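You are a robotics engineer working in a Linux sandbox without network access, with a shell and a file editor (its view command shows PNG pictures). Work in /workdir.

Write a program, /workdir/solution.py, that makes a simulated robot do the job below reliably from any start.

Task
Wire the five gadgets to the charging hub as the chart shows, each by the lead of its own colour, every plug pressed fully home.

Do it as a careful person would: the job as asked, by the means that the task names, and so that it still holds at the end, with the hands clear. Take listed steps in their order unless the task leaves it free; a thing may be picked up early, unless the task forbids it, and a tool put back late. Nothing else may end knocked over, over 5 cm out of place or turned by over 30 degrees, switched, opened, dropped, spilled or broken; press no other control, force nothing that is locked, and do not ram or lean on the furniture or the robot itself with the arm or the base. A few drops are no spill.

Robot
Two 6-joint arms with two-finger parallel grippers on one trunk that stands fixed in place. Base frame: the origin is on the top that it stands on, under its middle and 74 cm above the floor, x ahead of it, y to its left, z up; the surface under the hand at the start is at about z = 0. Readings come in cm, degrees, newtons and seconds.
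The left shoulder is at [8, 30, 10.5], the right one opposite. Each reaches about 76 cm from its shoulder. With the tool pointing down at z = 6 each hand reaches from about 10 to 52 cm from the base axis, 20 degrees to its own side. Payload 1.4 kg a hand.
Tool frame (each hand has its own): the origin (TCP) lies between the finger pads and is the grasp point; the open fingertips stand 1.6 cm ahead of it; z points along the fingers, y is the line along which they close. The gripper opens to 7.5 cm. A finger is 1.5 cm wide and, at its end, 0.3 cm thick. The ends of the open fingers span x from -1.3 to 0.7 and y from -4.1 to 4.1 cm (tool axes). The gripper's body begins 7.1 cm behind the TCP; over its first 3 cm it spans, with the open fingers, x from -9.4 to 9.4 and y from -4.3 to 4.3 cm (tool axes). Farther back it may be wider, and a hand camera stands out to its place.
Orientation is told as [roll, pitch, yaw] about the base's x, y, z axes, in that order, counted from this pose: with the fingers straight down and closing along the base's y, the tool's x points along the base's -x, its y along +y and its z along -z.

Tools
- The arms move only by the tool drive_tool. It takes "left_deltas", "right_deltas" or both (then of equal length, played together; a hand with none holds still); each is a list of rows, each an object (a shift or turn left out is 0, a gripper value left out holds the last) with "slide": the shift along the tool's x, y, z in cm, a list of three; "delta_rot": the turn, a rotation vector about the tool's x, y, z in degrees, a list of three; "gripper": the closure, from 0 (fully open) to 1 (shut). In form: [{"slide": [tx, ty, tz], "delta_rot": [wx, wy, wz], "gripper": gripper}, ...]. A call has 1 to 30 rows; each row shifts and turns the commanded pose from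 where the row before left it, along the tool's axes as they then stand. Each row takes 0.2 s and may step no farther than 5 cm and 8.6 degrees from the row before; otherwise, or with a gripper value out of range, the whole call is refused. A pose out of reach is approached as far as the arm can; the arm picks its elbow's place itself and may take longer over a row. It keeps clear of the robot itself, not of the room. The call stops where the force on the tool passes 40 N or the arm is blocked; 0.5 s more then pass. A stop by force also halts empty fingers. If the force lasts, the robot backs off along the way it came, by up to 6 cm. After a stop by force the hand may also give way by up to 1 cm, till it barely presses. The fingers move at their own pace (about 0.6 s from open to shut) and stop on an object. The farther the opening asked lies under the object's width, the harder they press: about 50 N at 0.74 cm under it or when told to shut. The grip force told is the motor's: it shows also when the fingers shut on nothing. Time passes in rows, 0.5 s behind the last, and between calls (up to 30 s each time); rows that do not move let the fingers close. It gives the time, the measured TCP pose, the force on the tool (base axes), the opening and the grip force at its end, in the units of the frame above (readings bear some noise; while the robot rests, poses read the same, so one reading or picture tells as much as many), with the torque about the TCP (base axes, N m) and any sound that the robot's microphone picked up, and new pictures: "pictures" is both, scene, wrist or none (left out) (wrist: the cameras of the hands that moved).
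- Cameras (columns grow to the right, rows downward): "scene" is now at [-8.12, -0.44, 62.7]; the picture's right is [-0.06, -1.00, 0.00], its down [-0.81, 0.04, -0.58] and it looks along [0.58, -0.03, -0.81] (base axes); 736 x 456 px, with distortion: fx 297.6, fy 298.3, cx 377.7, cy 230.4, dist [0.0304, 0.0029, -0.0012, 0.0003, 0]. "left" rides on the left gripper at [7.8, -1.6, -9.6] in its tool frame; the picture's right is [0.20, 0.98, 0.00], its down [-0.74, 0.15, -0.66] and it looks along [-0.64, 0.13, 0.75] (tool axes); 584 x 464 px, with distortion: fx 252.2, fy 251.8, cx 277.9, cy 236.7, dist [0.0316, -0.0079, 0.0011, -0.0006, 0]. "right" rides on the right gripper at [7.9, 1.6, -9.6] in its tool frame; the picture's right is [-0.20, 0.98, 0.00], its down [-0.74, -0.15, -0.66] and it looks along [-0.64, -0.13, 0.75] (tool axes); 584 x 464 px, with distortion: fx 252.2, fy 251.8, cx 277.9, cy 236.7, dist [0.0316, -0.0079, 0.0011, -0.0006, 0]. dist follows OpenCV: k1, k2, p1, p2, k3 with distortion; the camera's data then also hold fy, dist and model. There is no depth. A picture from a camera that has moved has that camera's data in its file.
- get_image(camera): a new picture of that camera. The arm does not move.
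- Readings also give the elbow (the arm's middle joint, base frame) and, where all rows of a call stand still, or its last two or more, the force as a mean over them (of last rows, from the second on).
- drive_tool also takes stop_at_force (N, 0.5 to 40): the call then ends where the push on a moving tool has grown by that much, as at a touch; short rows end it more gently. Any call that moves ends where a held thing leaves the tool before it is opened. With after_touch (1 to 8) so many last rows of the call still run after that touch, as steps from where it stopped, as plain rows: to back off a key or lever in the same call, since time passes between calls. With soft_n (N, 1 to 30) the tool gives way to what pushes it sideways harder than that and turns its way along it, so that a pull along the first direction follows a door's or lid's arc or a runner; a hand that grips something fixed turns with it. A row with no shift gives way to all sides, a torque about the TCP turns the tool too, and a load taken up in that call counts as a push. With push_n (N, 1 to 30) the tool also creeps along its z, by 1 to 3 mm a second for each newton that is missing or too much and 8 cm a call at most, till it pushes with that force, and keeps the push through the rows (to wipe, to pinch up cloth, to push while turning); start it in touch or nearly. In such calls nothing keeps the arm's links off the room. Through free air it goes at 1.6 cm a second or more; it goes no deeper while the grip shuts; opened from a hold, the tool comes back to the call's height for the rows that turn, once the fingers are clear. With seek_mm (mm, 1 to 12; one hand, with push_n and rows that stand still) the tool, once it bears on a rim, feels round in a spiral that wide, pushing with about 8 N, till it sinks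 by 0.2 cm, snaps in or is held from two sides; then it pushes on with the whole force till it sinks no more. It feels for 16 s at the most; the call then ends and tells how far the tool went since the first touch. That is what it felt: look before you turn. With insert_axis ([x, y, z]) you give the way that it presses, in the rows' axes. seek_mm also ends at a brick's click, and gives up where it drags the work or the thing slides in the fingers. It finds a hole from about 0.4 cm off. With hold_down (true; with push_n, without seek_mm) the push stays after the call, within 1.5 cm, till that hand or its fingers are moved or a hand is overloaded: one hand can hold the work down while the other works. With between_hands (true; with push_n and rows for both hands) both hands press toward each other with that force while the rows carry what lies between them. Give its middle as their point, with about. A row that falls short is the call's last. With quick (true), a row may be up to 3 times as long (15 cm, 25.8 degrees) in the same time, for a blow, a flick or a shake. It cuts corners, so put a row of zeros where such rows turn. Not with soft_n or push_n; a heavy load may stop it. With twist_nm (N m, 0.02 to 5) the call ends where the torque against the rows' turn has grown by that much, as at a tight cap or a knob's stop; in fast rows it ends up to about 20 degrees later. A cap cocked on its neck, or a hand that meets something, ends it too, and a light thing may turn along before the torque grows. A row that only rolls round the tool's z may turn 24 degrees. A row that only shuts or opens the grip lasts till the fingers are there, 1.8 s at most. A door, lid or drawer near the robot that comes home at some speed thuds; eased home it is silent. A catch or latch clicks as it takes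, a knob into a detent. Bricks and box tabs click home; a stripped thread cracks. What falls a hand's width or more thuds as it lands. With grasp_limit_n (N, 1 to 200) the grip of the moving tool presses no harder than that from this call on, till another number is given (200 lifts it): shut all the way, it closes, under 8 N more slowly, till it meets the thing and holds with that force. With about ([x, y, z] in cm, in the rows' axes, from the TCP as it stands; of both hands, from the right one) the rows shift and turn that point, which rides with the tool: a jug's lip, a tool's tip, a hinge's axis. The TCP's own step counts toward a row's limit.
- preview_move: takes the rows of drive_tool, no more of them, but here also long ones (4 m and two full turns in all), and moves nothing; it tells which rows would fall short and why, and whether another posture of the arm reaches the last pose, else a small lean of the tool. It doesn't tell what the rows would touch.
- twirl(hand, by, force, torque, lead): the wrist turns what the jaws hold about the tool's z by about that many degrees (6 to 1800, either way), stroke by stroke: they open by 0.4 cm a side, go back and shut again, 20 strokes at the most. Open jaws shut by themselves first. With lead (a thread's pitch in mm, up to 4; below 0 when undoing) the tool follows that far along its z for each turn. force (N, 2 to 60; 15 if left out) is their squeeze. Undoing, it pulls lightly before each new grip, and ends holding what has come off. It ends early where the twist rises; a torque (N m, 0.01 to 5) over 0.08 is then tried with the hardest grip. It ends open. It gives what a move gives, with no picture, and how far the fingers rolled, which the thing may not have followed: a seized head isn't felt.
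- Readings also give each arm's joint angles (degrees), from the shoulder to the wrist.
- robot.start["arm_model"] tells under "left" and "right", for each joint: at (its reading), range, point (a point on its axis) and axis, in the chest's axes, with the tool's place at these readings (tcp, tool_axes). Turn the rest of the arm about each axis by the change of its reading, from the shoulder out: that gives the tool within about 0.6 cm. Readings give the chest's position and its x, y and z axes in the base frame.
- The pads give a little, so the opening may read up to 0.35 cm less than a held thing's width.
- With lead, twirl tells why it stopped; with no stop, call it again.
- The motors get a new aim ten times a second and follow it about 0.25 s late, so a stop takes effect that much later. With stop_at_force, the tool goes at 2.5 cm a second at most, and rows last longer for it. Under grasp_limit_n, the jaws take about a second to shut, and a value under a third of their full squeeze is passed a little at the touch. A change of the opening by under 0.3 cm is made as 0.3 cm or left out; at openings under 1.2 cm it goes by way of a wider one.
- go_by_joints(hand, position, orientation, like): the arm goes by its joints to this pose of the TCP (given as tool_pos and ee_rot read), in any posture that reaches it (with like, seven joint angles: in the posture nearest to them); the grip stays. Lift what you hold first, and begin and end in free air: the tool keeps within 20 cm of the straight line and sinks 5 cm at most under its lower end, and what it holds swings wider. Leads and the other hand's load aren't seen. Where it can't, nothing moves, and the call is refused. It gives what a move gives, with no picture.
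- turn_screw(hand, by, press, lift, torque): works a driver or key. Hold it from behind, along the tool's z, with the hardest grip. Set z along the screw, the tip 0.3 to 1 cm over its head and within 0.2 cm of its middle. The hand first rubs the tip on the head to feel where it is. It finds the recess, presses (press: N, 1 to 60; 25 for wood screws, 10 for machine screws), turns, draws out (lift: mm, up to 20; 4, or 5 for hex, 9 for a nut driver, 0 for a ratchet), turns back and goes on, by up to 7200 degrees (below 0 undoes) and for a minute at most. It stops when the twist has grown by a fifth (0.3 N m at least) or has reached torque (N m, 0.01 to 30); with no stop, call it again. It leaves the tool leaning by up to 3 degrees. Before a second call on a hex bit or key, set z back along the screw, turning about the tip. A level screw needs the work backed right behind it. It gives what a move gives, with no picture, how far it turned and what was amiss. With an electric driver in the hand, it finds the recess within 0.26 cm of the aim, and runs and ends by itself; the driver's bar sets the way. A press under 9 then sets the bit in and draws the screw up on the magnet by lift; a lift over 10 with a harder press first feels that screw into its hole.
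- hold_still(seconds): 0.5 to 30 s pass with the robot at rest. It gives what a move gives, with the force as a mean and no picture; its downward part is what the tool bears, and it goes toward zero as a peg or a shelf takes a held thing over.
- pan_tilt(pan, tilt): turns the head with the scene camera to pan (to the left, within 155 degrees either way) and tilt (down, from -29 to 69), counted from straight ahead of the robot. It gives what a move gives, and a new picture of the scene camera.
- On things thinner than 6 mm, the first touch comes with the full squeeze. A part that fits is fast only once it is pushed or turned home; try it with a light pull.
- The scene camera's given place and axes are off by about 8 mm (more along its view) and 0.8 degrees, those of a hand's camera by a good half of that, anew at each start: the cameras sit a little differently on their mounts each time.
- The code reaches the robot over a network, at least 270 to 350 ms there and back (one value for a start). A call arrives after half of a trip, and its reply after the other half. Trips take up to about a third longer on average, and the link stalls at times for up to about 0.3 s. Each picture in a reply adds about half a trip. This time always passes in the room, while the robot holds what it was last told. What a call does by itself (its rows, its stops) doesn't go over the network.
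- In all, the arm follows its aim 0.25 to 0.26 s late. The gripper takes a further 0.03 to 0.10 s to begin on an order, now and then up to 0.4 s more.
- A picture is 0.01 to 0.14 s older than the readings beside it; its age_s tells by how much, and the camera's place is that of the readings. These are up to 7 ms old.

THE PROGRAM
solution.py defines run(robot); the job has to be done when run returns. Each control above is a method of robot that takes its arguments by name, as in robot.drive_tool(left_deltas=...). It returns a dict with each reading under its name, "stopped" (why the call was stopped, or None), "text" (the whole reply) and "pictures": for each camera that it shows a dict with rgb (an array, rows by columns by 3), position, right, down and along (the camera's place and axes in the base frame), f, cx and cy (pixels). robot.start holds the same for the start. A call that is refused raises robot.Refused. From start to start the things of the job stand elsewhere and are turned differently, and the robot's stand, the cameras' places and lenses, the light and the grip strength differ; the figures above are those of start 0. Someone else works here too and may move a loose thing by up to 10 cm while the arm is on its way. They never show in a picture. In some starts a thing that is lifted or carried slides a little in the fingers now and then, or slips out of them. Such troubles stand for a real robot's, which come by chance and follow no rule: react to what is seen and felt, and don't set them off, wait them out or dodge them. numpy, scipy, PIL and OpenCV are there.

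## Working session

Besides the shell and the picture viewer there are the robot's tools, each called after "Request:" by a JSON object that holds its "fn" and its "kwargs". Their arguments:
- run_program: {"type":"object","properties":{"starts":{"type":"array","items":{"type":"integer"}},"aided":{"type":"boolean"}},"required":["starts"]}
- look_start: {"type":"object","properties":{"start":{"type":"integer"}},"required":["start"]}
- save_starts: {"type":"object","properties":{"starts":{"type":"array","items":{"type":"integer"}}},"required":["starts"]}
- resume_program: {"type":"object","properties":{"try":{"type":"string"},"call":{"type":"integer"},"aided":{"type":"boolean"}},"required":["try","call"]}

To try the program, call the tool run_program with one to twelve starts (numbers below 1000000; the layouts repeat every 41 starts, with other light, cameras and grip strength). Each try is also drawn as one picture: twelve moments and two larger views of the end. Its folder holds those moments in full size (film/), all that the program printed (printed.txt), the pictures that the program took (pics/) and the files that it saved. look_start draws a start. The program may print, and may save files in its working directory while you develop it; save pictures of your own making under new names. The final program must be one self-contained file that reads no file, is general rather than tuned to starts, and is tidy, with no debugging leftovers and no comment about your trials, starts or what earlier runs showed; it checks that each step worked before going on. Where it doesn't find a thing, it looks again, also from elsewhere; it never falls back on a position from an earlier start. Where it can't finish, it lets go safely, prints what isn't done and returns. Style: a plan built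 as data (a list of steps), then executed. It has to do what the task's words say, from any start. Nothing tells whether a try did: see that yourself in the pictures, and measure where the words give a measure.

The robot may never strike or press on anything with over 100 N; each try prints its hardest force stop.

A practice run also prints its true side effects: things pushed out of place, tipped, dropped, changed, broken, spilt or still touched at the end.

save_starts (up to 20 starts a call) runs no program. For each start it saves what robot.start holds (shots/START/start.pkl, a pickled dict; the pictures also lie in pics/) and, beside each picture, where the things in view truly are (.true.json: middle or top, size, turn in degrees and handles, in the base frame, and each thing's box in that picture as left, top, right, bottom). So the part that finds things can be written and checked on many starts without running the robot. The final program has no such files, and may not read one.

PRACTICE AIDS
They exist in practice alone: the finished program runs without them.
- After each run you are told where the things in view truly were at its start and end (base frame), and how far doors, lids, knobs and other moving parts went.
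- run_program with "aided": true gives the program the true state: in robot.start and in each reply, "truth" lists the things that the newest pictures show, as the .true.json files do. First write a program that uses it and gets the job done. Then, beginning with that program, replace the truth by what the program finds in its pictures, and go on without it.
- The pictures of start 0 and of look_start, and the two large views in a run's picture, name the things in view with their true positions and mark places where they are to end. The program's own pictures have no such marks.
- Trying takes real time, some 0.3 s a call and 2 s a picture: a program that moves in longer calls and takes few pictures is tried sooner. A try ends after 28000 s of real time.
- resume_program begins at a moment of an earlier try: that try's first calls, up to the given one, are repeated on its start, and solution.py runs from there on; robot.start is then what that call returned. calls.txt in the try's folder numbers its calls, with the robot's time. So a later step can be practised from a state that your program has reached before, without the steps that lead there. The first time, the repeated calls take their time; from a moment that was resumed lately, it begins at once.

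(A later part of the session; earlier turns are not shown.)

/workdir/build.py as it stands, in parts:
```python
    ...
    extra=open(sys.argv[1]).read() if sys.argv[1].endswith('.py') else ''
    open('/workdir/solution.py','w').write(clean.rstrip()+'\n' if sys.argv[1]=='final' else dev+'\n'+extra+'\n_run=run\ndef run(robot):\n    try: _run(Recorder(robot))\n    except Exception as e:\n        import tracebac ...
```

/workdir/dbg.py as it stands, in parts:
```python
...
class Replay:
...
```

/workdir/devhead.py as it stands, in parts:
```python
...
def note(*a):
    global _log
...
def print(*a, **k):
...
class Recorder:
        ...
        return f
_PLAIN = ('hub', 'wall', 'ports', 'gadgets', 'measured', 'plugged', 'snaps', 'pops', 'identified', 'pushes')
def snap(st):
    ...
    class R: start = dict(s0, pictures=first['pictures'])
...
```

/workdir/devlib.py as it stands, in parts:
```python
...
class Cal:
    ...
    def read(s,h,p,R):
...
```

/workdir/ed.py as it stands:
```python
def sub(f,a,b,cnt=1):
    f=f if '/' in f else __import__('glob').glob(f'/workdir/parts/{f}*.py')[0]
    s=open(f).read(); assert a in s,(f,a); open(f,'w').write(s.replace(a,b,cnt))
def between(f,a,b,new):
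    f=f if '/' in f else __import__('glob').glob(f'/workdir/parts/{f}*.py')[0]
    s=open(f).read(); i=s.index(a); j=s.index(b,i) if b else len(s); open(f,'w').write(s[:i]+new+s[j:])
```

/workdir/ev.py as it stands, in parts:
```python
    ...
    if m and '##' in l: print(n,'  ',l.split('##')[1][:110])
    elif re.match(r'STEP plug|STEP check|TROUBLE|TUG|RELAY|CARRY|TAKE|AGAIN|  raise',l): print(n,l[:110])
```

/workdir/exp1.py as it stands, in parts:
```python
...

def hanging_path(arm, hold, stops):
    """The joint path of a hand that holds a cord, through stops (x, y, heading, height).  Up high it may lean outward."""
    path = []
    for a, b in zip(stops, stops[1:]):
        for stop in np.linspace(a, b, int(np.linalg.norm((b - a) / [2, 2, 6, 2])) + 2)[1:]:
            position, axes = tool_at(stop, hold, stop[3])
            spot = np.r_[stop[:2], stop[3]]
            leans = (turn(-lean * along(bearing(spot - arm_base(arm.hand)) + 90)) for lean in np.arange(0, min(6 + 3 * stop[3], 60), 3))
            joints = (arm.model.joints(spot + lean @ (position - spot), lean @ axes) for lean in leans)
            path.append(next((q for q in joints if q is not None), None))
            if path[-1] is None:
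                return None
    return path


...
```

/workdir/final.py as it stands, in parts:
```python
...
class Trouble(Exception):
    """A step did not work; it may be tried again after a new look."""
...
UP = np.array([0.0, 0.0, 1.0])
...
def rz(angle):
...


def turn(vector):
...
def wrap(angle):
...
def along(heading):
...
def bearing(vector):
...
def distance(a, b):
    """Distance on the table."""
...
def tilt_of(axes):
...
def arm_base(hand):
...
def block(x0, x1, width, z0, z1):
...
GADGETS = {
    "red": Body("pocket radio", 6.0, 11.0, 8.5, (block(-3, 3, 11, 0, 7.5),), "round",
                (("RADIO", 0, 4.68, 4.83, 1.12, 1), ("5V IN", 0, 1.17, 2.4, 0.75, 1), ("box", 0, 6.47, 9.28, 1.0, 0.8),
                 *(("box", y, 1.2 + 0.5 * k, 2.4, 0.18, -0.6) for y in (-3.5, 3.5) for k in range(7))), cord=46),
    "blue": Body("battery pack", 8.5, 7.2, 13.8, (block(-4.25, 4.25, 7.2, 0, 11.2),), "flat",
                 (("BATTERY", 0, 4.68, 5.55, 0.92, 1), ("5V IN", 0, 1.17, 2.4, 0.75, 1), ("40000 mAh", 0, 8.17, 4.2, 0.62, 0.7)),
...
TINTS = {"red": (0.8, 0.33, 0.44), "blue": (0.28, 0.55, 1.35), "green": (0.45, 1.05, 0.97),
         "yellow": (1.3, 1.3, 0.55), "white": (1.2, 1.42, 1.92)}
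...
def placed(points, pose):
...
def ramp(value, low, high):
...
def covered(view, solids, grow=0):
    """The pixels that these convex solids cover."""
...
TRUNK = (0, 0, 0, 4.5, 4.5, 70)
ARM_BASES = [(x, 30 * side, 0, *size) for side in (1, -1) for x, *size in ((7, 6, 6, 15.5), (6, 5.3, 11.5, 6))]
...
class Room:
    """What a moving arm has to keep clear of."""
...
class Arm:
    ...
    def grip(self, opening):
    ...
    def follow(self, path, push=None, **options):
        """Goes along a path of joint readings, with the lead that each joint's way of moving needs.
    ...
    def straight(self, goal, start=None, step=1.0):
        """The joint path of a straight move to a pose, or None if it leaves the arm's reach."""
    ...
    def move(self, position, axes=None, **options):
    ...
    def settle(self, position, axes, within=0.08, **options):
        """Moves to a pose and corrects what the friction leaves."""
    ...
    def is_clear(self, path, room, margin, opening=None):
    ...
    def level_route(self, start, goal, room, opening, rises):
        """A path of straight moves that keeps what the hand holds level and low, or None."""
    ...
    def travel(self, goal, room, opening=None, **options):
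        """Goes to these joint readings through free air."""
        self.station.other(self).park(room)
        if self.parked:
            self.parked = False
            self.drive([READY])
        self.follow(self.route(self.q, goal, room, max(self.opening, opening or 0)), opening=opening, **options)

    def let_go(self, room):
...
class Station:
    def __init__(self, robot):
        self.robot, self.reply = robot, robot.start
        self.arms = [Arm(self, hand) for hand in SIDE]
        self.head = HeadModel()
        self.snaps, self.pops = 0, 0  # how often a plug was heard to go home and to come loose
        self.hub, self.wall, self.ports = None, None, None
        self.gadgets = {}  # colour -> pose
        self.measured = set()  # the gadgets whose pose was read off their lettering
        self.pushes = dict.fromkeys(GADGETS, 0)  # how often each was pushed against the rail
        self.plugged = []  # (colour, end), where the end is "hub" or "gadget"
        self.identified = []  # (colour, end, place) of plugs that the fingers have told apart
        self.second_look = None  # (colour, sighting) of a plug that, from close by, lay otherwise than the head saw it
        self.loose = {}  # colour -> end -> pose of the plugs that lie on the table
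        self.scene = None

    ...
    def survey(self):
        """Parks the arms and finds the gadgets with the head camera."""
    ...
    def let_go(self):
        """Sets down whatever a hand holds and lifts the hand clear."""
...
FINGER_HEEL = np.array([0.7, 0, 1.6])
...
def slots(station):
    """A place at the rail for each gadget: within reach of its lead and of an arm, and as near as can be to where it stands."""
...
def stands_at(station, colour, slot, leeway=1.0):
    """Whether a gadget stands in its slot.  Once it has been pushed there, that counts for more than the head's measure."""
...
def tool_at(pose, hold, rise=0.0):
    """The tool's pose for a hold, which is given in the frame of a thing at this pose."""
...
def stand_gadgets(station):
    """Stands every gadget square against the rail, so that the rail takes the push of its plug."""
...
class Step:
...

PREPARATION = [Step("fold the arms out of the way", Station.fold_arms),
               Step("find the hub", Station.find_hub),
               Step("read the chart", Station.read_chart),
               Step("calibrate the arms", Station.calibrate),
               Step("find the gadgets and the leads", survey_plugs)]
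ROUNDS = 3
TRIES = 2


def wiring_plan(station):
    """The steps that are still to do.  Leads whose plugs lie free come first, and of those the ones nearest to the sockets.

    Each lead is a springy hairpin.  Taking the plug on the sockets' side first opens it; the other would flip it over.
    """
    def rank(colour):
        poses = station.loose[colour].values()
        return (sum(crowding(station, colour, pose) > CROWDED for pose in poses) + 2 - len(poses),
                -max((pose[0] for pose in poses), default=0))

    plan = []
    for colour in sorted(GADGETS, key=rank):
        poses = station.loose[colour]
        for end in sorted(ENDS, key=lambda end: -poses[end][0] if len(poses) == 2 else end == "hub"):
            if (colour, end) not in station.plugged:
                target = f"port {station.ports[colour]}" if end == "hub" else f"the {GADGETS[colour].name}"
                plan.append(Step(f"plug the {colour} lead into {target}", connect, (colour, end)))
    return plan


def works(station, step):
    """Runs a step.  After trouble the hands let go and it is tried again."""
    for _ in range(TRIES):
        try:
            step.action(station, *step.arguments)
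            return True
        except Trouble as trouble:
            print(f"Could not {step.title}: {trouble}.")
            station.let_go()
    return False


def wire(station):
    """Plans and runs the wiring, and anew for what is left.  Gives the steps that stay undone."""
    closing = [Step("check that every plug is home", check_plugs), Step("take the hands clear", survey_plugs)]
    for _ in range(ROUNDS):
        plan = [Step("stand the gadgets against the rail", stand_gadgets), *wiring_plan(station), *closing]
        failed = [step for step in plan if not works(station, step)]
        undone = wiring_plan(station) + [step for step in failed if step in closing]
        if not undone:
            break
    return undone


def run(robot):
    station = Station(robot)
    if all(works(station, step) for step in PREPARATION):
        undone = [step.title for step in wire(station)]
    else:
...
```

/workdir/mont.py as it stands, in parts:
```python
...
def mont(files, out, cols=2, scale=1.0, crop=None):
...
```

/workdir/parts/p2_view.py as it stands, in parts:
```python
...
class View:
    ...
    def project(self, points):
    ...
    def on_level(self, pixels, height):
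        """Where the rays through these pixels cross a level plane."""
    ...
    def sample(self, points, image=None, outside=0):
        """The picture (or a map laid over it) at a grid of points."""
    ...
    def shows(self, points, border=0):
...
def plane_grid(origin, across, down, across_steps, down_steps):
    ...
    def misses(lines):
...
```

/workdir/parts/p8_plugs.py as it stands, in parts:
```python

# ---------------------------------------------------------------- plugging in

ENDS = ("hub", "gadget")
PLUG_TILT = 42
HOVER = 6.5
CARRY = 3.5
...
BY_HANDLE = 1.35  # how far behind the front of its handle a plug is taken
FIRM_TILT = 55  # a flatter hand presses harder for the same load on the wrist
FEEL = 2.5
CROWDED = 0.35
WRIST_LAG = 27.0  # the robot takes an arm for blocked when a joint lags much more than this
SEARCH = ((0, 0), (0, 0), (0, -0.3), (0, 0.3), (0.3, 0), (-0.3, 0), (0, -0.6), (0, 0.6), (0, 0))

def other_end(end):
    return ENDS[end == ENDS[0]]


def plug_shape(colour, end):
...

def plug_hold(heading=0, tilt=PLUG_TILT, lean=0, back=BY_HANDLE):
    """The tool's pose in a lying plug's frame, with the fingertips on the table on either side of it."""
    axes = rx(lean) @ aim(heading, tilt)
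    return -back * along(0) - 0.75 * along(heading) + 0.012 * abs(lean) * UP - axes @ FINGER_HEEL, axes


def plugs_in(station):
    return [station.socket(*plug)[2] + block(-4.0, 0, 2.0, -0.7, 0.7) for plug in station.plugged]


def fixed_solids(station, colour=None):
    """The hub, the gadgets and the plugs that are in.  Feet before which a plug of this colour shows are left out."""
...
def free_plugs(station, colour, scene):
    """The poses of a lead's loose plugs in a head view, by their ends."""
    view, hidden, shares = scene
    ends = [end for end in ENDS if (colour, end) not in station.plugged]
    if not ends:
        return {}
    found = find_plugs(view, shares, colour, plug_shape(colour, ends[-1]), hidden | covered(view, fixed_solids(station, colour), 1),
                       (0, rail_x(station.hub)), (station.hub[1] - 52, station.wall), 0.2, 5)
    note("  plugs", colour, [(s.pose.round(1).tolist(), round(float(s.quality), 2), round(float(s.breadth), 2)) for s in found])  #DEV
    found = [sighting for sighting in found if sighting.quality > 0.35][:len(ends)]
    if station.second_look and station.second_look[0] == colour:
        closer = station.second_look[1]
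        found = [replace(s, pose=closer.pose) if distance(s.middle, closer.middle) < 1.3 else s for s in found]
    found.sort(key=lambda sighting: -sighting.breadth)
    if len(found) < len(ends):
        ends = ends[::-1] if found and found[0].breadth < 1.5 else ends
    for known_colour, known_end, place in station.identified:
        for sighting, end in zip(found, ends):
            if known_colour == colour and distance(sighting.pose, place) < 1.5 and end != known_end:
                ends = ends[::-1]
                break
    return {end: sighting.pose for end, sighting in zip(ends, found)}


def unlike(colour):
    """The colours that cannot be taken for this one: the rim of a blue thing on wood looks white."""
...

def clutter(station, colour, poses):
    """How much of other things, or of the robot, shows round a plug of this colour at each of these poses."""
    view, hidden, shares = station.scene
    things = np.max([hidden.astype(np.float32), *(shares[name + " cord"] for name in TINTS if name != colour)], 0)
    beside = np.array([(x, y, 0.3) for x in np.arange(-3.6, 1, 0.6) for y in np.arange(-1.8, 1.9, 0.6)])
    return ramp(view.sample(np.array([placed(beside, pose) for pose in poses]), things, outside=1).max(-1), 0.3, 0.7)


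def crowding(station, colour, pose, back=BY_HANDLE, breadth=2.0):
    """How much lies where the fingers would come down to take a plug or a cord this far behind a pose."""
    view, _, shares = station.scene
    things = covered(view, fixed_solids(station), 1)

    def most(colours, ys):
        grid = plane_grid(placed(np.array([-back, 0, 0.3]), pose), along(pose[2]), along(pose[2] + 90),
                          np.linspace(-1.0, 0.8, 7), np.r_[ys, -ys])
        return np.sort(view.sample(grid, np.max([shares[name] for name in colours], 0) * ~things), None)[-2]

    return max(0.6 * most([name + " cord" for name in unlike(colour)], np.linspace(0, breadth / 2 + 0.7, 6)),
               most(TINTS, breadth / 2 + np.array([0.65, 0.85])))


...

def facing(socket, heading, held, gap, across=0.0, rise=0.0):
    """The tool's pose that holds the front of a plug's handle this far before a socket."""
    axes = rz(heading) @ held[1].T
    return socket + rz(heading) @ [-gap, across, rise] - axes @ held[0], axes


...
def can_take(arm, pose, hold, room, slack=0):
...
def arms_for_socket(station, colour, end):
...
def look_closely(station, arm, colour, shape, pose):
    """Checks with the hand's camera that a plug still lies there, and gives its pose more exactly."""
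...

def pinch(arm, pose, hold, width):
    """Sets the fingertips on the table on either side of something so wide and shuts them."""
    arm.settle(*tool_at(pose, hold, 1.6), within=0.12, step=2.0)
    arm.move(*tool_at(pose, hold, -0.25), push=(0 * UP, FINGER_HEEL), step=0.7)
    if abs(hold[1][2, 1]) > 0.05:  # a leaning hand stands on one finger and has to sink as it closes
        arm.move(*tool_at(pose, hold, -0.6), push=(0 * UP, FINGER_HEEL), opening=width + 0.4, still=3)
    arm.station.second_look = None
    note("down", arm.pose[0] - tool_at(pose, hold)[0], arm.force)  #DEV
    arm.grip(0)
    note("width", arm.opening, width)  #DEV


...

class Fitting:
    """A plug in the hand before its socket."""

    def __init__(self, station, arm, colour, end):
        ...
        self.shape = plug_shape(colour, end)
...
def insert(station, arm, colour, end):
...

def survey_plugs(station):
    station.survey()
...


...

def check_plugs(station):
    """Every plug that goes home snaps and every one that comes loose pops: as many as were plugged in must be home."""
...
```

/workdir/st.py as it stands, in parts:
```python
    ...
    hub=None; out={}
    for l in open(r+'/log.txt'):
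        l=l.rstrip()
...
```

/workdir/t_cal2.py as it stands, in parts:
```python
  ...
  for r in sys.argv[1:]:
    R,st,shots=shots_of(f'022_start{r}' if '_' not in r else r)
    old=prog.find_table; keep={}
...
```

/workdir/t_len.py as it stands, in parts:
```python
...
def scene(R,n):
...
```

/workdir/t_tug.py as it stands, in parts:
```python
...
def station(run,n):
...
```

```bash
cd /workdir && python3 - <<'EOF'
from ed import *
s=open('parts/p8_plugs.py').read()
i=s.index('class Fitting:')
head,tail=s[:i],s[i:]
def cut(a,b):
    return head[head.index(a):head.index(b)]
consts=head[:head.index('def other_end')]
leads='''

# ---------------------------------------------------------------- seeing the leads

ENDS = ("hub", "gadget")
CROWDED = 0.35


'''+cut('def other_end','def plug_hold')+cut('def plugs_in','def crowding')+'''def crowding(station, colour, pose, back, breadth):
    """How much lies where the fingers would come down to take a plug or a cord this far behind a pose."""
    view, _, shares = station.scene
    things = covered(view, fixed_solids(station), 1)
    tips = covered(view, [placed(block(0, 1, 0.8, 0.3, 0.7), place) for name in GADGETS if name != colour
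                          for place in station.loose[name].values()])

    def most(colours, ys):
        grid = plane_grid(placed(np.array([-back, 0, 0.3]), pose), along(pose[2]), along(pose[2] + 90),
                          np.linspace(-1.0, 0.8, 7), np.r_[ys, -ys])
        return np.sort(view.sample(grid, np.max([tips, *(shares[name] for name in colours)], 0) * ~things), None)[-2]

    return max(0.6 * most([name + " cord" for name in unlike(colour)], np.linspace(0, breadth / 2 + 0.7, 6)),
               most(TINTS, breadth / 2 + np.array([0.65, 0.85])))


def cord_map(station, colour):
    """How plainly each pixel of the head view shows this cord; where something may hide it, it counts a little."""
    view, hidden, shares = station.scene
    crossed = np.max([shares[name + " cord"] for name in unlike(colour)], 0)
    cord = np.maximum(shares[colour + " cord"], 0.3 * crossed)
    cord[hidden | covered(view, fixed_solids(station, colour), 1)] = 0.3
    cord[covered(view, [placed(block(-2.7, 1, 2.0, 0, 1), pose) for pose in station.loose[colour].values()])] = 0
    return cord


def trace_cord(view, cord, length, starts, finish=None):
    """The likeliest course of a cord from one of these poses, toward its other end if that is known.

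    Gives a pose for every cm of its length, and whether the cord shows there.
    """
    turns = np.arange(-36, 37, 9)
    courses, scores = np.array([[[*start, 1.0]] for start in starts]), np.zeros(len(starts))
    for left in range(length)[::-1]:
        last = courses[:, -1, None]
        angles = np.radians(last[..., 2] + turns / 2)
        places = last[..., :2] + np.stack([np.cos(angles), np.sin(angles)], -1)
        shown = view.sample(np.dstack([places, np.full(angles.shape, 0.2)]), cord)
        retraced = (abs(places[:, :, None] - courses[:, None, :-4, :2]).max(-1) < 0.6).any(-1)
        steps = np.dstack([places, last[..., 2] + turns, shown]).reshape(-1, 4)
        totals = (scores[:, None] + ramp(shown, 0.1, 0.7) * (1 - 0.8 * retraced) - 0.3 * (turns / 36) ** 2).ravel()
        ranks = totals if finish is None else totals - np.maximum(np.hypot(*(steps[:, :2] - finish[:2]).T) - left - 2, 0)
        order = np.argsort(-ranks)
        firsts = np.unique(np.round(steps[order, :3] / [0.4, 0.4, 15]), axis=0, return_index=True)[1]
        keep = order[np.sort(firsts)[:250]]
        courses, scores = np.concatenate([courses[keep // len(turns)], steps[keep, None]], 1), totals[keep]
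    return courses[0, :, :3], courses[0, :, 3] > 0.35


def cord_end(station, colour, end):
    """The pose at which the cord seems to leave a plug, lying or plugged in, or None if the plug does not show."""
    if (colour, end) in station.plugged:
        _, pose, socket = station.socket(colour, end)
        view = station.scene[0]
        return np.r_[view.on_level(view.project(socket - 3.6 * along(pose[2])), 0.2)[0, :2], pose[2] + 180]
    pose = station.loose[colour].get(end)
    return None if pose is None else pose - 3.2 * along(pose[2]) + [0, 0, 180]


def trace_lead(station, colour, end="gadget"):
    """The course of a lead from this end to the other, and where it shows.  Without a plug, any stretch of it will do."""
    view, cord, length = station.scene[0], cord_map(station, colour), GADGETS[colour].cord
    start, finish = (cord_end(station, colour, name) for name in (end, other_end(end)))
    if start is not None:
        return trace_cord(view, cord, length, [start], finish)
    if finish is None:
        grid = plane_grid(0.2 * UP, along(0), along(90), np.arange(4, station.hub[0] - 5, 0.25),
                          np.arange(station.hub[1] - 42, station.wall - 2, 0.25))
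        above = view.sample(grid, cord)
        thin = cv2.blur(above, (5, 5)) - cv2.blur(above, (21, 21))
        seed = grid.reshape(-1, 3)[thin.argmax(), :2]
        course, shown = trace_cord(view, cord, length, [(*seed, heading) for heading in range(0, 360, 15)])
        finish = course[np.cumsum(shown - 0.5).argmax()] + [0, 0, 180]
    course, shown = trace_cord(view, cord, length, [finish])
    return course[::-1] + [0, 0, 180], shown[::-1]


def is_draped(station, colour):
    """Whether a good part of a lead lies on or behind the hub or the gadgets."""
    view, course = station.scene[0], trace_lead(station, colour)[0]
    behind = view.sample(course[None] * [1, 1, 0], covered(view, fixed_solids(station)).astype(np.float32))
    return behind.sum() > 9


def is_crossed(station, colour):
    """Whether another lead lies over or under this one."""
    def line(name):
        plugs = [pose - back * along(pose[2]) for pose in station.loose[name].values() for back in (0, 1, 2)]
        return np.vstack([trace_lead(station, name)[0], *plugs])[:, :2]

    others = np.vstack([line(name) for name in GADGETS if name != colour])
    return np.linalg.norm(line(colour)[:, None] - others, axis=2).min() < 0.75


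def survey_plugs(station):
    station.survey()
    station.loose = {colour: free_plugs(station, colour, station.scene) for colour in GADGETS}


# ---------------------------------------------------------------- taking plugs and cords

PLUG_TILT = 42
HOVER = 6.5
CARRY = 3.5
STAND_OFF = 6.5
LOOK_RISE = 5.5  # from this far above its socket, the face shows below the fingers
BY_HANDLE = 1.35  # how far behind the front of its handle a plug is taken
CORD_OPENING = 2.0


'''+cut('def plug_hold','def plugs_in')+cut('def facing','def pinch')+'''def was_missed(station, colour, pose):
    return any(name == colour and distance(place, pose) < 0.8 for name, place in station.misses)


def pinch(arm, pose, hold, width):
    """Sets the fingertips on the table on either side of something so wide and shuts them."""
    arm.settle(*tool_at(pose, hold, 1.6), within=0.12, step=2.0)
    arm.move(*tool_at(pose, hold, -0.25), push=(0 * UP, FINGER_HEEL), step=0.7)
    if abs(hold[1][2, 1]) > 0.05:  # a leaning hand stands on one finger and has to sink as it closes
        arm.move(*tool_at(pose, hold, -0.6), push=(0 * UP, FINGER_HEEL), opening=width + 0.4, still=3)
    arm.station.second_look = None
    note("down", arm.pose[0] - tool_at(pose, hold)[0], arm.force)  #DEV
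    arm.grip(0)
    note("width", arm.opening, width)  #DEV


def take_plug(station, arm, colour, end, pose, hold):
    """Looks at a lying plug from close by and grips it.  Gives False if it stands on edge between the fingers."""
    shape, other = plug_shape(colour, end), other_end(end)
    arm.travel(arm.model.joints(*tool_at(pose, hold, HOVER)), station.room(), opening=shape.width + 1.5, look=True)
    seen = look_closely(station, arm, colour, shape, pose)
    station.misses.append((colour, pose))
    pinch(arm, seen, hold, shape.width)
    misfit = {name: arm.opening + 0.1 - plug_shape(colour, name).width for name in ENDS}
    if abs(misfit[other]) < 0.12 and (colour, other) not in station.plugged and not station.identified.get(colour) == end:
        station.misses.pop()
        station.identified[colour] = other, pose
        raise Trouble(f"this is the {colour} plug for the {other}")
    if arm.opening < 0.6 or misfit[end] > 0.2:
        raise Trouble(f"the fingers have not closed on the {colour} plug alone")
    station.misses.pop()
    return misfit[end] > -0.2


def take_cord(station, arm, colour, spot, hold):
    arm.travel(arm.model.joints(*tool_at(spot, hold, HOVER)), station.room(), opening=CORD_OPENING)
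    station.misses.append((colour, spot))
    pinch(arm, spot, hold, 0.4)
    if not 0.05 < arm.opening < 0.35:
        raise Trouble(f"the fingers have not closed on the {colour} cord alone")
    station.misses.pop()


def is_free(station, colour, spot):
    return crowding(station, colour, spot, 0, 0.6) < CROWDED and not was_missed(station, colour, spot)


def grips(station, pose, back, leans=(0,), tilts=(PLUG_TILT, 20, 0)):
    """The arms and holds with which a plug or a cord can be taken, the handiest first."""
    room = station.room(floor=-5)
    for lean, tilt, heading, arm in itertools.product(leans, tilts, (0, 180), station.arms):
        hold = plug_hold(heading, tilt, lean, back)
        if can_take(arm, pose, hold, room, 3):
            yield arm, hold


def set_down(arm, pose, hold, opening):
    arm.move(*tool_at(pose, hold, 0.2), step=1.0)
    arm.grip(opening)
    arm.move(*tool_at(pose, hold, HOVER), step=2.0)


def carry_plug(station, arm, goal):
    position, axes = arm.pose
    lifted = position + max(CARRY + 1.7 - position[2], 0) * UP, axes
    path = arm.level_route(lifted, goal, station.room(), arm.opening, (0, 4))
    if path is None:
        raise Trouble(f"the {arm.hand} arm has no low way for the plug")
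    arm.follow((arm.straight(lifted) or []) + path, step=2.5, look=True)


# ---------------------------------------------------------------- laying a whole lead out anew
# A lead is a springy hairpin.  Lifted by its bend it comes free of the others and hangs in its own shape.

# How far the bend has gone back and how high it is while a lead is laid, in lengths of the hairpin.
LAYING = ((0, 1.12), (0.35, 0.88), (0.7, 0.52), (0.92, 0.12), (1, 0.03))
HAIRPIN_GAP = 4.4


def riding(pose, frame, goals):
    """Where a pose gets to if it rides along with a frame that goes to these poses."""
    x, y, _ = (pose - frame) @ rz(frame[2])
    cosine, sine = np.cos(np.radians(goals[..., 2])), np.sin(np.radians(goals[..., 2]))
    return goals + np.stack([x * cosine - y * sine, x * sine + y * cosine, 0 * sine + pose[2] - frame[2]], -1)


def hairpin(station, colour):
    """The free spots on a lead's bend, the poses of its plugs when it is at ease, and the frame between these."""
    course, shown = trace_lead(station, colour)
    plugs = station.loose[colour]
    turning = (course[6:, 2] - course[:-6, 2]) * shown[3:-3]
    off_middle = abs(np.arange(len(turning)) - len(turning) // 2) * len(plugs) / 2
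    k = np.argmax(abs(turning) - 6 * off_middle ** 2)
    if abs(turning[k]) < 50:
        return [], None, None
    bend = course[k + 3] + [0, 0, 90 * np.sign(turning[k])]
    if len(plugs) < 2 or abs(distance(*plugs.values()) - HAIRPIN_GAP) > 1.2 or abs(wrap(np.subtract(*plugs.values())[2])) > 25:
        plugs = {end: bend + rz(bend[2]) @ [GADGETS[colour].cord / 2 + 2, side * HAIRPIN_GAP / 2, 0] for end, side in zip(ENDS, (1, -1))}
    middle = np.mean(list(plugs.values()), 0)
    spots = [np.r_[course[n, :2], course[n - 1:n + 2, 2].mean()] for n in k + 3 + np.array([0, 1, -1, 2, -2]) if shown[n]]
    return [spot for spot in spots if is_free(station, colour, spot)], plugs, np.r_[middle[:2], bearing(middle - bend)]


def way_to_socket(station, colour, end, poses):
    """How far forward, and how far outward from its other strand, a plug has to go from these poses to its socket."""
    x, y = (station.socket(colour, end)[2][:2] - [STAND_OFF, 0] - poses[..., :2]).T
    cosine, sine = np.cos(np.radians(poses[..., 2])), np.sin(np.radians(poses[..., 2]))
    return x * cosine + y * sine, (y * cosine - x * sine) * (1 if end == "hub" else -1)


def would_kink(station, colour, end, pose):
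    """Whether the first plug of a lead would be pushed back along its own cord or drawn across the other strand."""
    forward, outward = way_to_socket(station, colour, end, pose)
    return outward < (7 if -forward > 0.45 * GADGETS[colour].cord else -5)


def hanging_path(arm, hold, stops):
    """The joint path of a hand that holds a cord, through stops (x, y, heading, height).  Up high it may lean outward."""
    path = []
    for a, b in zip(stops, stops[1:]):
        for stop in np.linspace(a, b, int(np.linalg.norm((b - a) / [2, 2, 6, 2])) + 2)[1:]:
            position, axes = tool_at(stop, hold, stop[3])
            spot = stop[[0, 1, 3]]
            leans = (turn(-lean * along(bearing(spot - arm_base(arm.hand)) + 90)) for lean in np.arange(0, min(6 + 3 * spot[2], 60), 3))
            joints = (arm.model.joints(spot + lean @ (position - spot), lean @ axes) for lean in leans)
            path.append(next((q for q in joints if q is not None), None))
            if path[-1] is None or len(path) > 1 and abs(path[-1] - path[-2]).max() > 30:
                return None
    return path


def lay_out_goals(station, colour, end, plugs, frame, spot):
    """Poses for a hairpin's frame with both plugs on bare table and the first one near its socket, the best first."""
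    socket = station.socket(colour, end)[2]
    goals = np.array(list(itertools.product(np.arange(station.hub[0] - 11, 16, -2.5), socket[1] + np.arange(-15, 31, 2.5),
                                            np.arange(-30, 121, 15))))
    first, second, bend = (riding(pose, frame, goals) for pose in (plugs[end], plugs[other_end(end)], spot))
    forward, outward = way_to_socket(station, colour, end, first)
    cost = (0.12 * np.hypot(forward, outward) + 0.15 * np.maximum(-forward, 0) + 0.5 * np.maximum(3 - 0.3 * forward - outward, 0)
            + 0.02 * abs(wrap(first[:, 2])) + 0.1 * np.maximum(station.hub[0] - 16 - goals[:, 0], 0) + 4 * clutter(station, colour, bend))
    for poses in (first, second):
        cost += 6 * clutter(station, colour, poses) + 3 * clutter(station, colour, poses, 1.6)
    middles = np.c_[(goals[:, :2] + bend[:, :2]) / 2, np.zeros((len(goals), 2))]
    roomy = (Room.gaps(middles, [TRUNK, *ARM_BASES]).min(1) > 4) & (np.maximum(first, second)[:, 1] < station.wall - 6)
    order = [k for k in np.argsort(cost) if roomy[k]]
    return zip(cost[order], goals[order], first[order], second[order], bend[order])


def plan_lay_out(station, colour, end):
    """The arm, the hold, the spot on the bend, the path and the bend's last pose for laying a lead out.  Or None."""
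    spots, plugs, frame = hairpin(station, colour)
    room, height = station.room(floor=-5), LAYING[0][1] * (GADGETS[colour].cord / 2 + 2)
    takers = {name: arms_for_socket(station, colour, name) for name in ENDS}

    def takeable(name, pose):
        return any(can_take(arm, pose, plug_hold(), room, 12) for arm in takers[name])

    for spot in spots:
        lifts = [(arm, hold, hanging_path(arm, hold, [np.r_[spot, 0], np.r_[spot, height]]))
                 for arm, hold in grips(station, spot, 0, tilts=(0, 20, PLUG_TILT))]
        lifts = [(arm, hold, path) for arm, hold, path in lifts if arm.is_clear(path, room, 0.2, CORD_OPENING)]
        best, lowest = None, 22
        for cost, goal, first, second, bend in lay_out_goals(station, colour, end, plugs, frame, spot) if lifts else ():
            if cost > lowest:
                break
            usable = [lift for lift in lifts if can_take(lift[0], bend, lift[1], room)]
            if not usable or not takeable(end, first):
                continue
            cost += 4 * (not takeable(other_end(end), second))
            bend[2] = spot[2] + wrap(bend[2] - spot[2])
            stroke = (distance(goal, bend) + 2.5) * along(goal[2])
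            stops = [np.r_[spot, height], *(np.r_[bend + (1 - back) * stroke, rise * height / LAYING[0][1]] for back, rise in LAYING)]
            for arm, hold, lift in usable if cost < lowest else ():
                path = hanging_path(arm, hold, stops)
                if arm.is_clear(path, room, 0.2, CORD_OPENING):
                    best, lowest = (arm, hold, spot, lift + path, bend), cost
                    station.predicted = {end: first, other_end(end): second}, cost  #DEV
                    break
        if best:
            return best
    return None


def lay_out(station, colour, end):
    """Lifts a lead by its bend and lays it on top of the others, with this end handy to its socket.  Gives False if no arm can."""
    plan = plan_lay_out(station, colour, end)
    if plan:
        arm, hold, spot, path, bend = plan
        note("LAY", colour, end, spot, arm.hand, round(float(tilt_of(hold[1]))), *station.predicted)  #DEV
        take_cord(station, arm, colour, spot, hold)
        arm.follow(path, step=1.5)
        set_down(arm, bend, hold, CORD_OPENING)
        station.on_top = colour
    return bool(plan)


# ---------------------------------------------------------------- shifting one plug

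def relay_goals(station, colour, end, pose, headings, stretch):
    """Poses at which a plug may be laid down, the best first: on the way to its socket, or with the cord drawn out."""
    socket, other = station.socket(colour, end)[2], other_end(end)
    goals = np.array(list(itertools.product(np.arange(station.hub[0] - 12, 11, -3), pose[1] + np.arange(-36, 37, 3), headings)))
    cost = (0.6 * np.hypot(*(goals - pose).T[:2]) + 0.6 * np.hypot(*(goals - socket).T[:2]) + 0.08 * abs(goals[:, 2])
            + 0.04 * abs(wrap(goals[:, 2] - pose[2])) + 30 * clutter(station, colour, goals))
    if (colour, other) in station.plugged:
        away = goals - station.socket(colour, other)[2]
        spare = 0.9 * GADGETS[colour].cord - np.hypot(*away.T[:2])
        cost += 3 * np.maximum(-spare, 0) + 4 * np.maximum(spare + 7 - 0.9 * GADGETS[colour].cord, 0)
        cost += stretch * (2 * abs(spare) + 0.2 * abs(wrap(goals[:, 2] - bearing(away.T))))
    elif other in station.loose[colour]:
        cost += 4 * np.maximum(6 - np.hypot(*(goals - station.loose[colour][other]).T[:2]), 0)
    return goals[np.argsort(cost)]


def plan_relay(station, colour, end, pose, holds, stretch=False, part_way=False):
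    """A way to lay a plug where an arm that reaches its socket can take it from behind, or just part of the way round.  Or None."""
    room, takers = station.room(floor=-5), arms_for_socket(station, colour, end)
    headings = pose[2] - np.sign(pose[2]) * np.array([55, 70, 85]) if part_way else np.arange(-90, 91, 15)
    for goal in relay_goals(station, colour, end, pose, headings, stretch)[:1500] if holds else ():
        sprung = goal + [0, 0, 0.3 * wrap(pose[2] - goal[2])]  # the springy lead turns its plug part of the way back
        behind = goal - 5 * along(goal[2])
        if part_way or any(can_take(arm, sprung, plug_hold(), room, 18) for arm in takers):
            for arm, hold in holds:
                if can_take(arm, goal, hold, room) and can_take(arm, behind, hold, room):
                    if arm.level_route(tool_at(pose, hold, CARRY), tool_at(behind, hold, 2), room, 2.0, (0,)):
                        return arm, hold, behind, goal
    return None


def lay_down(station, colour, end, arm, hold, behind, goal):
    """Carries a gripped plug to its goal, coming from behind so that the lead lies straight."""
    carry_plug(station, arm, tool_at(behind, hold, 2))
    arm.move(*tool_at(goal, hold, 1.2), step=1.5)
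    set_down(arm, goal, hold, plug_shape(colour, end).width + 1.8)


def relay(station, colour, end, pose, leans, part_way=False):
    """Lays a plug down anew, clear of other things and pointing toward the sockets.  Gives False if no arm can."""
    holds = list(itertools.islice(grips(station, pose, BY_HANDLE, leans), 8))
    plan = plan_relay(station, colour, end, pose, holds, part_way=part_way)
    if plan:
        note("RELAY", colour, end, pose, plan[3], plan[0].hand, plan[1][0], plan[1][1][:, 2])  #DEV
        take_plug(station, plan[0], colour, end, pose, plan[1])
        lay_down(station, colour, end, *plan)
    return bool(plan)


def pulls(station, colour, end, pose, spot):
    """Shifts of a spot on the cord that would bring the plug at this pose into the open, the best first."""
    shifts = np.array([length * along(heading) for length in (6, 10, 14) for heading in range(0, 360, 20)])
    if (colour, other_end(end)) in station.plugged:
        anchor = station.socket(colour, other_end(end))[2]
        slack = max(0.95 * GADGETS[colour].cord - distance(spot, pose), distance(spot, anchor))
        shifts = shifts[np.hypot(*(spot + shifts - anchor).T[:2]) < slack]
    places = pose + shifts
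    cost = (np.maximum(abs(places[:, 0] - station.hub[0] + 18) - 4, 0) + 0.25 * abs(places[:, 1] - station.socket(colour, end)[2][1])
            + 1.5 * np.maximum(shifts @ along(spot[2]) + 3, 0) + 10 * clutter(station, colour, places))
    return shifts[np.argsort(cost)][:8]


def draw_cord(station, colour, end, pose, spots):
    """Draws the part of a lead at this pose into the open by one of these spots on its cord.  Gives False if no arm can."""
    room = station.room(floor=-5)
    for spot in (spot for spot in spots if is_free(station, colour, spot)):
        holds = list(grips(station, spot, 0, tilts=(0, 20, PLUG_TILT)))
        for shift, (arm, hold) in itertools.product(pulls(station, colour, end, pose, spot) if holds else (), holds):
            path = arm.straight(tool_at(spot + shift, hold, 1.2), tool_at(spot, hold, 1.2))
            if arm.is_clear(path, room, 0.2, 1.0) and can_take(arm, spot + shift, hold, room):
                note("TUG", colour, end, pose, spot, shift, arm.hand, hold[1][:, 2])  #DEV
                take_cord(station, arm, colour, spot, hold)
                arm.follow(path, step=1.0)
                set_down(arm, spot + shift, hold, CORD_OPENING)
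                return True
    return False


def tug(station, colour, end):
    """Draws a plug that cannot be seen or gripped into the open by its cord.  Gives False if no arm can."""
    course, shown = trace_lead(station, colour, end)
    course += [0, 0, 180]
    pose = station.loose[colour].get(end, course[0] + 3.2 * along(course[0, 2]))
    return draw_cord(station, colour, end, pose, course[2:-5][shown[2:-5]][:20])


def clear_way(station, boxes):
    """Draws a loose lead out of these boxes on the table.  Gives False if there is none that can be."""
    for colour in GADGETS:
        for end, pose in station.loose[colour].items():
            course, shown = trace_lead(station, colour, end)
            lead = np.vstack([pose, pose - 2 * along(pose[2]), course[shown] + [0, 0, 180]])
            gaps = Room.gaps(np.c_[lead[:, :2], np.zeros((len(lead), 2))], boxes).min(1)
            worst = np.argmax(gaps < 0.4)
            if gaps[worst] < 0.4 and draw_cord(station, colour, end, lead[worst], lead[max(worst, 4):][:20]):
                return True
    return False


def draw_off(station, colour):
    """Draws a lead off the thing that it lies on, by the plug that is farther from it.  Gives False if no arm can."""
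    room = station.room(floor=-5)
    course = trace_lead(station, colour)[0]
    snag = course[course[:, 0].argmax()]
    for end, pose in sorted(station.loose[colour].items(), key=lambda item: -distance(item[1], snag)):
        holds = list(grips(station, pose, BY_HANDLE))
        for length, swing, (arm, hold) in itertools.product((28, 22, 16, 10), (0, 15, -15, 30, -30), holds):
            goal = pose + length * along(bearing(pose - snag) + swing)
            path = arm.straight(tool_at(goal, hold, CARRY), tool_at(pose, hold, CARRY))
            if goal[0] > 13 and arm.is_clear(path, room, 0.2, 2.0) and can_take(arm, goal, hold, room):
                note("DRAW OFF", colour, end, pose, goal, arm.hand)  #DEV
                take_plug(station, arm, colour, end, pose, hold)
                arm.follow(path, step=0.8)
                set_down(arm, goal, hold, plug_shape(colour, end).width + 1.5)
                return True
    return False


def free_leads(station):
    """Draws the leads off the hub and the gadgets."""
    for colour in GADGETS:
        for _ in range(3):
            if not (station.loose[colour] and is_draped(station, colour) and draw_off(station, colour)):
                break
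            survey_plugs(station)
'''
plugs='''

# ---------------------------------------------------------------- plugging in

'''+consts[consts.index('FIRM_TILT'):].replace('CROWDED = 0.35\n','')+tail
open('parts/p8a_leads.py','w').write(leads)
open('parts/p8b_plugs.py','w').write(plugs)
import os; os.remove('parts/p8_plugs.py')
sub('p8a','''def clutter(station, colour, poses):
    """How much of other things, or of the robot, shows round a plug of this colour at each of these poses."""''','''def clutter(station, colour, poses, wider=1.0):
    """How much of other things, or of the robot, shows round a plug of this colour at each of these poses."""''')
sub('p8a','''    beside = np.array([(x, y, 0.3) for x in np.arange(-3.6, 1, 0.6) for y in np.arange(-1.8, 1.9, 0.6)])
''','''    beside = np.array([(x - BY_HANDLE, y, 0.3) for x in np.arange(-2.2 * wider, 2.3 * wider, 0.55)
                       for y in np.arange(-1.8 * wider, 1.9 * wider, 0.45)])
''')
sub('p8a','''    for known_colour, known_end, place in station.identified:
        for sighting, end in zip(found, ends):
            if known_colour == colour and distance(sighting.pose, place) < 1.5 and end != known_end:
                ends = ends[::-1]
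                break
''','''    if colour in station.identified:
        known_end, place = station.identified[colour]
        if any(distance(sighting.pose, place) < 1.5 and end != known_end for sighting, end in zip(found, ends)):
            ends = ends[::-1]
''')
sub('p8a',''' and not station.identified.get(colour) == end:''',':')
between('p8b','def survey_plugs(','def check_plugs(','''def make_handy(station, colour, end, pose):
    """Shifts a plug toward where it can be taken from behind, by the gentlest means at hand.  Gives False if there is none."""
    if pose is None or was_missed(station, colour, pose):
        return tug(station, colour, end)
    return (relay(station, colour, end, pose, (0, 9, -9))
            or abs(pose[2]) > 100 and relay(station, colour, end, pose, (0, 9, -9), part_way=True)
            or tug(station, colour, end) or relay(station, colour, end, pose, (17, -17)))


def connect(station, colour, end):
    """Plugs one end of a lead into its socket; if need be, the plug is first laid where it can be taken from behind."""
    lay_outs = 2 * ((colour, other_end(end)) not in station.plugged)
    for _ in range(6):
        survey_plugs(station)
        moved = end == "gadget" and not stands_at(station, colour, slots(station)[colour], 1.5)
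        if moved or not arms_for_socket(station, colour, end):
            with contextlib.suppress(Trouble):
                stand_gadgets(station)
            station.let_go()
            survey_plugs(station)
        pose, arms = station.loose[colour].get(end), arms_for_socket(station, colour, end)
        if not arms:
            raise Trouble(f"no arm gets at the {end}'s socket for the {colour} lead")
        arms = [arm for arm in arms if pose is not None and can_take(arm, pose, plug_hold(), station.room(floor=-5), 4)]
        handy = arms and not was_missed(station, colour, pose)
        if pose is not None and lay_outs: note("STATE", colour, pose, bool(handy), round(float(crowding(station, colour, pose, BY_HANDLE, 2.0)), 2), would_kink(station, colour, end, pose), is_crossed(station, colour), station.loose[colour].get(other_end(end)))  #DEV
        if lay_outs and not (handy and (station.on_top == colour or lies_well(station, colour, end))) and lay_out(station, colour, end):
            lay_outs -= 1
            continue
        if not handy and make_handy(station, colour, end, pose):
            continue
        if not arms:
            raise Trouble(f"no hand can get at the {colour} plug for the {end}")
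        note("TAKE", colour, end, pose, arms[0].hand)  #DEV
        if take_plug(station, arms[0], colour, end, pose, plug_hold()):
            return insert(station, arms[0], colour, end)
        station.on_top = None
        plan = plan_relay(station, colour, end, pose, [(arms[0], plug_hold())], stretch=True)
        if lay_outs or not plan:
            station.misses.append((colour, pose))
            station.let_go()
        else:
            note("STRETCH", plan[3])  #DEV
            lay_down(station, colour, end, *plan)
    raise Trouble(f"the {colour} plug does not lie as it should")


''')
sub('p8a','''def hanging_path(''','''def lies_well(station, colour, end):
    """Whether a loose lead can be plugged in as it lies, with this end first."""
    pose = station.loose[colour][end]
    return not (crowding(station, colour, pose, BY_HANDLE, 2.0) > CROWDED or would_kink(station, colour, end, pose)
                or is_crossed(station, colour))


def hanging_path(''')
sub('p6','''        self.identified = []  # (colour, end, place) of plugs that the fingers have told apart
''','''        self.identified = {}  # colour -> (end, place) of a plug that the fingers have told from the other by its width
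        self.misses = []  # (colour, place) where the fingers failed to take a plug or a cord
        self.on_top = None  # the lead that was laid out last
''')
sub('p5','''        """Goes to these joint readings through free air."""
''','''        """Goes to these joint readings through free air."""
        if goal is None:
            raise Trouble(f"the {self.hand} arm cannot reach that far")
''')
between('p9','PREPARATION =','def works(','''PREPARATION = [Step("fold the arms out of the way", Station.fold_arms),
               Step("find the hub", Station.find_hub),
               Step("read the chart", Station.read_chart),
               Step("calibrate the arms", Station.calibrate),
               Step("find the gadgets and the leads", survey_plugs)]
TIDYING = [Step("draw the leads off the gadgets", free_leads),
           Step("stand the gadgets against the rail", stand_gadgets)]
CLOSING = [Step("check that every plug is home", check_plugs),
           Step("take the hands clear", survey_plugs)]
ROUNDS = 3
TRIES = 2


def wiring_plan(station):
    """The plugging steps that are still to do: first for a lead that is begun, then for those nearest to the sockets.

    The gadget's plug lies on the sockets' side of its hairpin.  Taking it first opens the hairpin; the other would flip it over.
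    """
    def rank(colour):
        return (not any((colour, end) in station.plugged for end in ENDS),
                -max((pose[0] for pose in station.loose[colour].values()), default=0))

    return [Step(f"plug the {colour} lead into {target}", connect, (colour, end)) for colour in sorted(GADGETS, key=rank)
            for end, target in (("gadget", f"the {GADGETS[colour].name}"), ("hub", f"port {station.ports[colour]}"))
            if (colour, end) not in station.plugged]


''')
between('p9','def wire(','def run(','''def wire(station):
    """Runs the wiring plan, which is put in order anew after every step, and again for what is left.  Gives what stays undone."""
    for _ in range(ROUNDS):
        tried = []
        for step in TIDYING:
            works(station, step)
        while plan := [step for step in wiring_plan(station) if step not in tried]:
            works(station, plan[0])
            tried.append(plan[0])
        undone = [step for step in CLOSING if not works(station, step)] + wiring_plan(station)
        if not undone:
            break
    return undone


''')
sub('./devhead.py',"'identified', 'pushes')","'misses', 'on_top', 'pushes')")
EOF
python3 build.py && python3 -c "import prog, final" && cat > t_lay.py <<'EOF'
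from t_len import *
import time
ims=[]
for a in sys.argv[1:]:
    r,n=(a+':0').split(':')[:2]; R=Replay(f'022_start{r}' if '_' not in r else r)
    if not int(n):
        cur=0
        for l in open(R.run+'/log.txt'):
            if m:=re.match(r'#(\d+)',l): cur=int(m[1])
            if l.startswith('STEP plug'): n=cur; break
    st=scene(R,int(n)); view=st.scene[0]; print(a,n,st.hub)
    K=2; im=cv2.resize(view.rgb[...,::-1],None,fx=K,fy=K,interpolation=cv2.INTER_CUBIC)
    def px(p): return tuple(((view.project(np.r_[p[:2],.2])+.5)*K).astype(int))
    for c in GADGETS:
        if (c,'gadget') in st.plugged: continue
        t0=time.time(); pose=st.loose[c].get('gadget'); room=st.room(floor=-5)
        handy=pose is not None and any(can_take(arm,pose,plug_hold(),room,4) for arm in arms_for_socket(st,c,'gadget'))
        s=f"  {c:6s} {None if pose is None else (pose-[0,st.hub[1],0]).round()} handy {int(handy)} draped {int(is_draped(st,c))}"
        if pose is not None: s+=f" crowd {crowding(st,c,pose,BY_HANDLE,2):.1f} kink {int(would_kink(st,c,'gadget',pose))} cross {int(is_crossed(st,c))}"
        if not(handy and lies_well(st,c,'gadget')):
            plan=plan_lay_out(st,c,'gadget')
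            if plan:
                P,cost=st.predicted; s+=f" LAY {plan[0].hand} {(P['gadget']-[0,st.hub[1],0]).round()} {cost:.1f}"
                col={'red':(0,0,255),'blue':(255,0,0),'green':(0,160,0),'yellow':(0,255,255),'white':(255,255,255)}[c]
                for p in P.values(): cv2.line(im,px(p),px(p-3*along(p[2])),col,3); cv2.line(im,px(p-3*along(p[2])),px(plan[4]),col,1)
                cv2.circle(im,px(plan[2]),4,(0,0,0),-1)
            else: s+=f" NO PLAN {len(hairpin(st,c)[0])}"
        print(s,f'{time.time()-t0:.0f}s',flush=True)
    im=im[100*K:380*K,130*K:630*K].copy(); cv2.putText(im,a,(5,20),0,.7,(0,0,255),2); ims.append(im)
mont(ims,'v/a.png',2,.9)
EOF
python3 t_lay.py 147 149 150 157 158 161
```

```text
147 114 [47.27 -5.42  0.  ]
  red    [ 12.  25. 126.] handy 0 draped 0 crowd 0.1 kink 0 cross 1 LAY left [35. 29. 44.] 1.3 2s
  blue   [32. 19. 89.] handy 1 draped 0 crowd 0.1 kink 0 cross 1 LAY left [36. 24.  1.] 0.9 2s
  white  [ 20.  -3. 113.] handy 1 draped 0 crowd 0.1 kink 0 cross 1 LAY right [ 36. -24.  69.] 2.9 2s
  yellow [ 24. -26.  71.] handy 0 draped 0 crowd 0.1 kink 0 cross 1 LAY right [ 35. -28.  45.] 2.4 1s
  green  [34. -8. 72.] handy 1 draped 0 crowd 0.2 kink 0 cross 1 LAY right [ 33. -38.  52.] 1.4 2s
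149 97 [47.11 14.58  0.  ]
  red    None handy 0 draped 0 LAY left [ 38.  34. 780.] 3.1 1s
  blue   [ 33.  28. 123.] handy 0 draped 0 crowd 0.3 kink 0 cross 0 LAY left [38. 35. 53.] 5.7 2s
  white  [35. -7. 75.] handy 1 draped 0 crowd 0.1 kink 0 cross 1 LAY left [24. -9.  4.] 2.8 3s
  yellow [ 12. -11. 120.] handy 1 draped 0 crowd 0.1 kink 0 cross 1 LAY right [35.  0. 51.] 10.7 4s
  green  [ 32. -15.  92.] handy 1 draped 0 crowd 0.1 kink 1 cross 0 LAY right [ 33. -40.  62.] 6.0 2s
150 68 [47.38  4.61  0.  ]
  red    [ 36.  41. 121.] handy 0 draped 0 crowd 0.1 kink 0 cross 0 LAY left [38. 38. 51.] 16.0 2s
  blue   [36. 22. 71.] handy 1 draped 0 crowd 0.1 kink 0 cross 0 2s
  white  [38.  5. 84.] handy 1 draped 0 crowd 0.1 kink 1 cross 0 LAY right [ 27. -16.   9.] 2.1 1s
  yellow [ 23. -21. 102.] handy 1 draped 0 crowd 0.1 kink 0 cross 1 LAY right [28. -1. 57.] 7.6 2s
  green  [ 36. -15.  74.] handy 1 draped 0 crowd 0.1 kink 0 cross 1 LAY right [ 38. -43.  34.] 4.7 2s
157 107 [47.3   4.53  0.  ]
  red    [36. 36. 64.] handy 1 draped 0 crowd 0.1 kink 0 cross 1 LAY right [36. 30. 47.] 1.3 2s
  blue   [23. 25. 92.] handy 0 draped 0 crowd 0.7 kink 0 cross 1 LAY left [ 36.  21. -10.] 0.7 1s
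  white  [ 24.   6. 102.] handy 1 draped 0 crowd 0.1 kink 0 cross 0 2s
  yellow [ 19. -19. 101.] handy 1 draped 0 crowd 0.1 kink 0 cross 0 2s
  green  [38. -3. 66.] handy 1 draped 0 crowd 0.1 kink 0 cross 0 2s
158 94 [47.24 -5.4   0.  ]
  red    [20. 35. 87.] handy 0 draped 0 crowd 0.1 kink 0 cross 0 LAY left [38. 36. 45.] 2.1 1s
  blue   [33. 31. 82.] handy 1 draped 0 crowd 0.2 kink 1 cross 0 LAY right [ 36.  11. 103.] 2.7 1s
  white  [32.  4. 81.] handy 1 draped 0 crowd 0.1 kink 0 cross 0 2s
  yellow [ 23. -23.  67.] handy 1 draped 0 crowd 0.1 kink 0 cross 0 2s
  green  [ 35. -11.  76.] handy 1 draped 0 crowd 0.1 kink 0 cross 0 2s
161 91 [47.35 44.63  0.  ]
  red    [14. 30. 73.] handy 1 draped 0 crowd 0.1 kink 0 cross 0 2s
  blue   [32. 26. 88.] handy 1 draped 0 crowd 0.2 kink 0 cross 0 2s
  white  [ 36.  -3. 103.] handy 0 draped 0 crowd 0.1 kink 0 cross 0 LAY left [38.  3. 67.] 6.7 1s
  yellow [ 27. -29.  69.] handy 0 draped 0 crowd 0.6 kink 0 cross 1 LAY right [ 36. -34.  -1.] 6.1 1s
  green  [ 37. -17.  55.] handy 1 draped 0 crowd 0.1 kink 0 cross 1 LAY left [ 36. -38.  -7.] 0.6 2s
```

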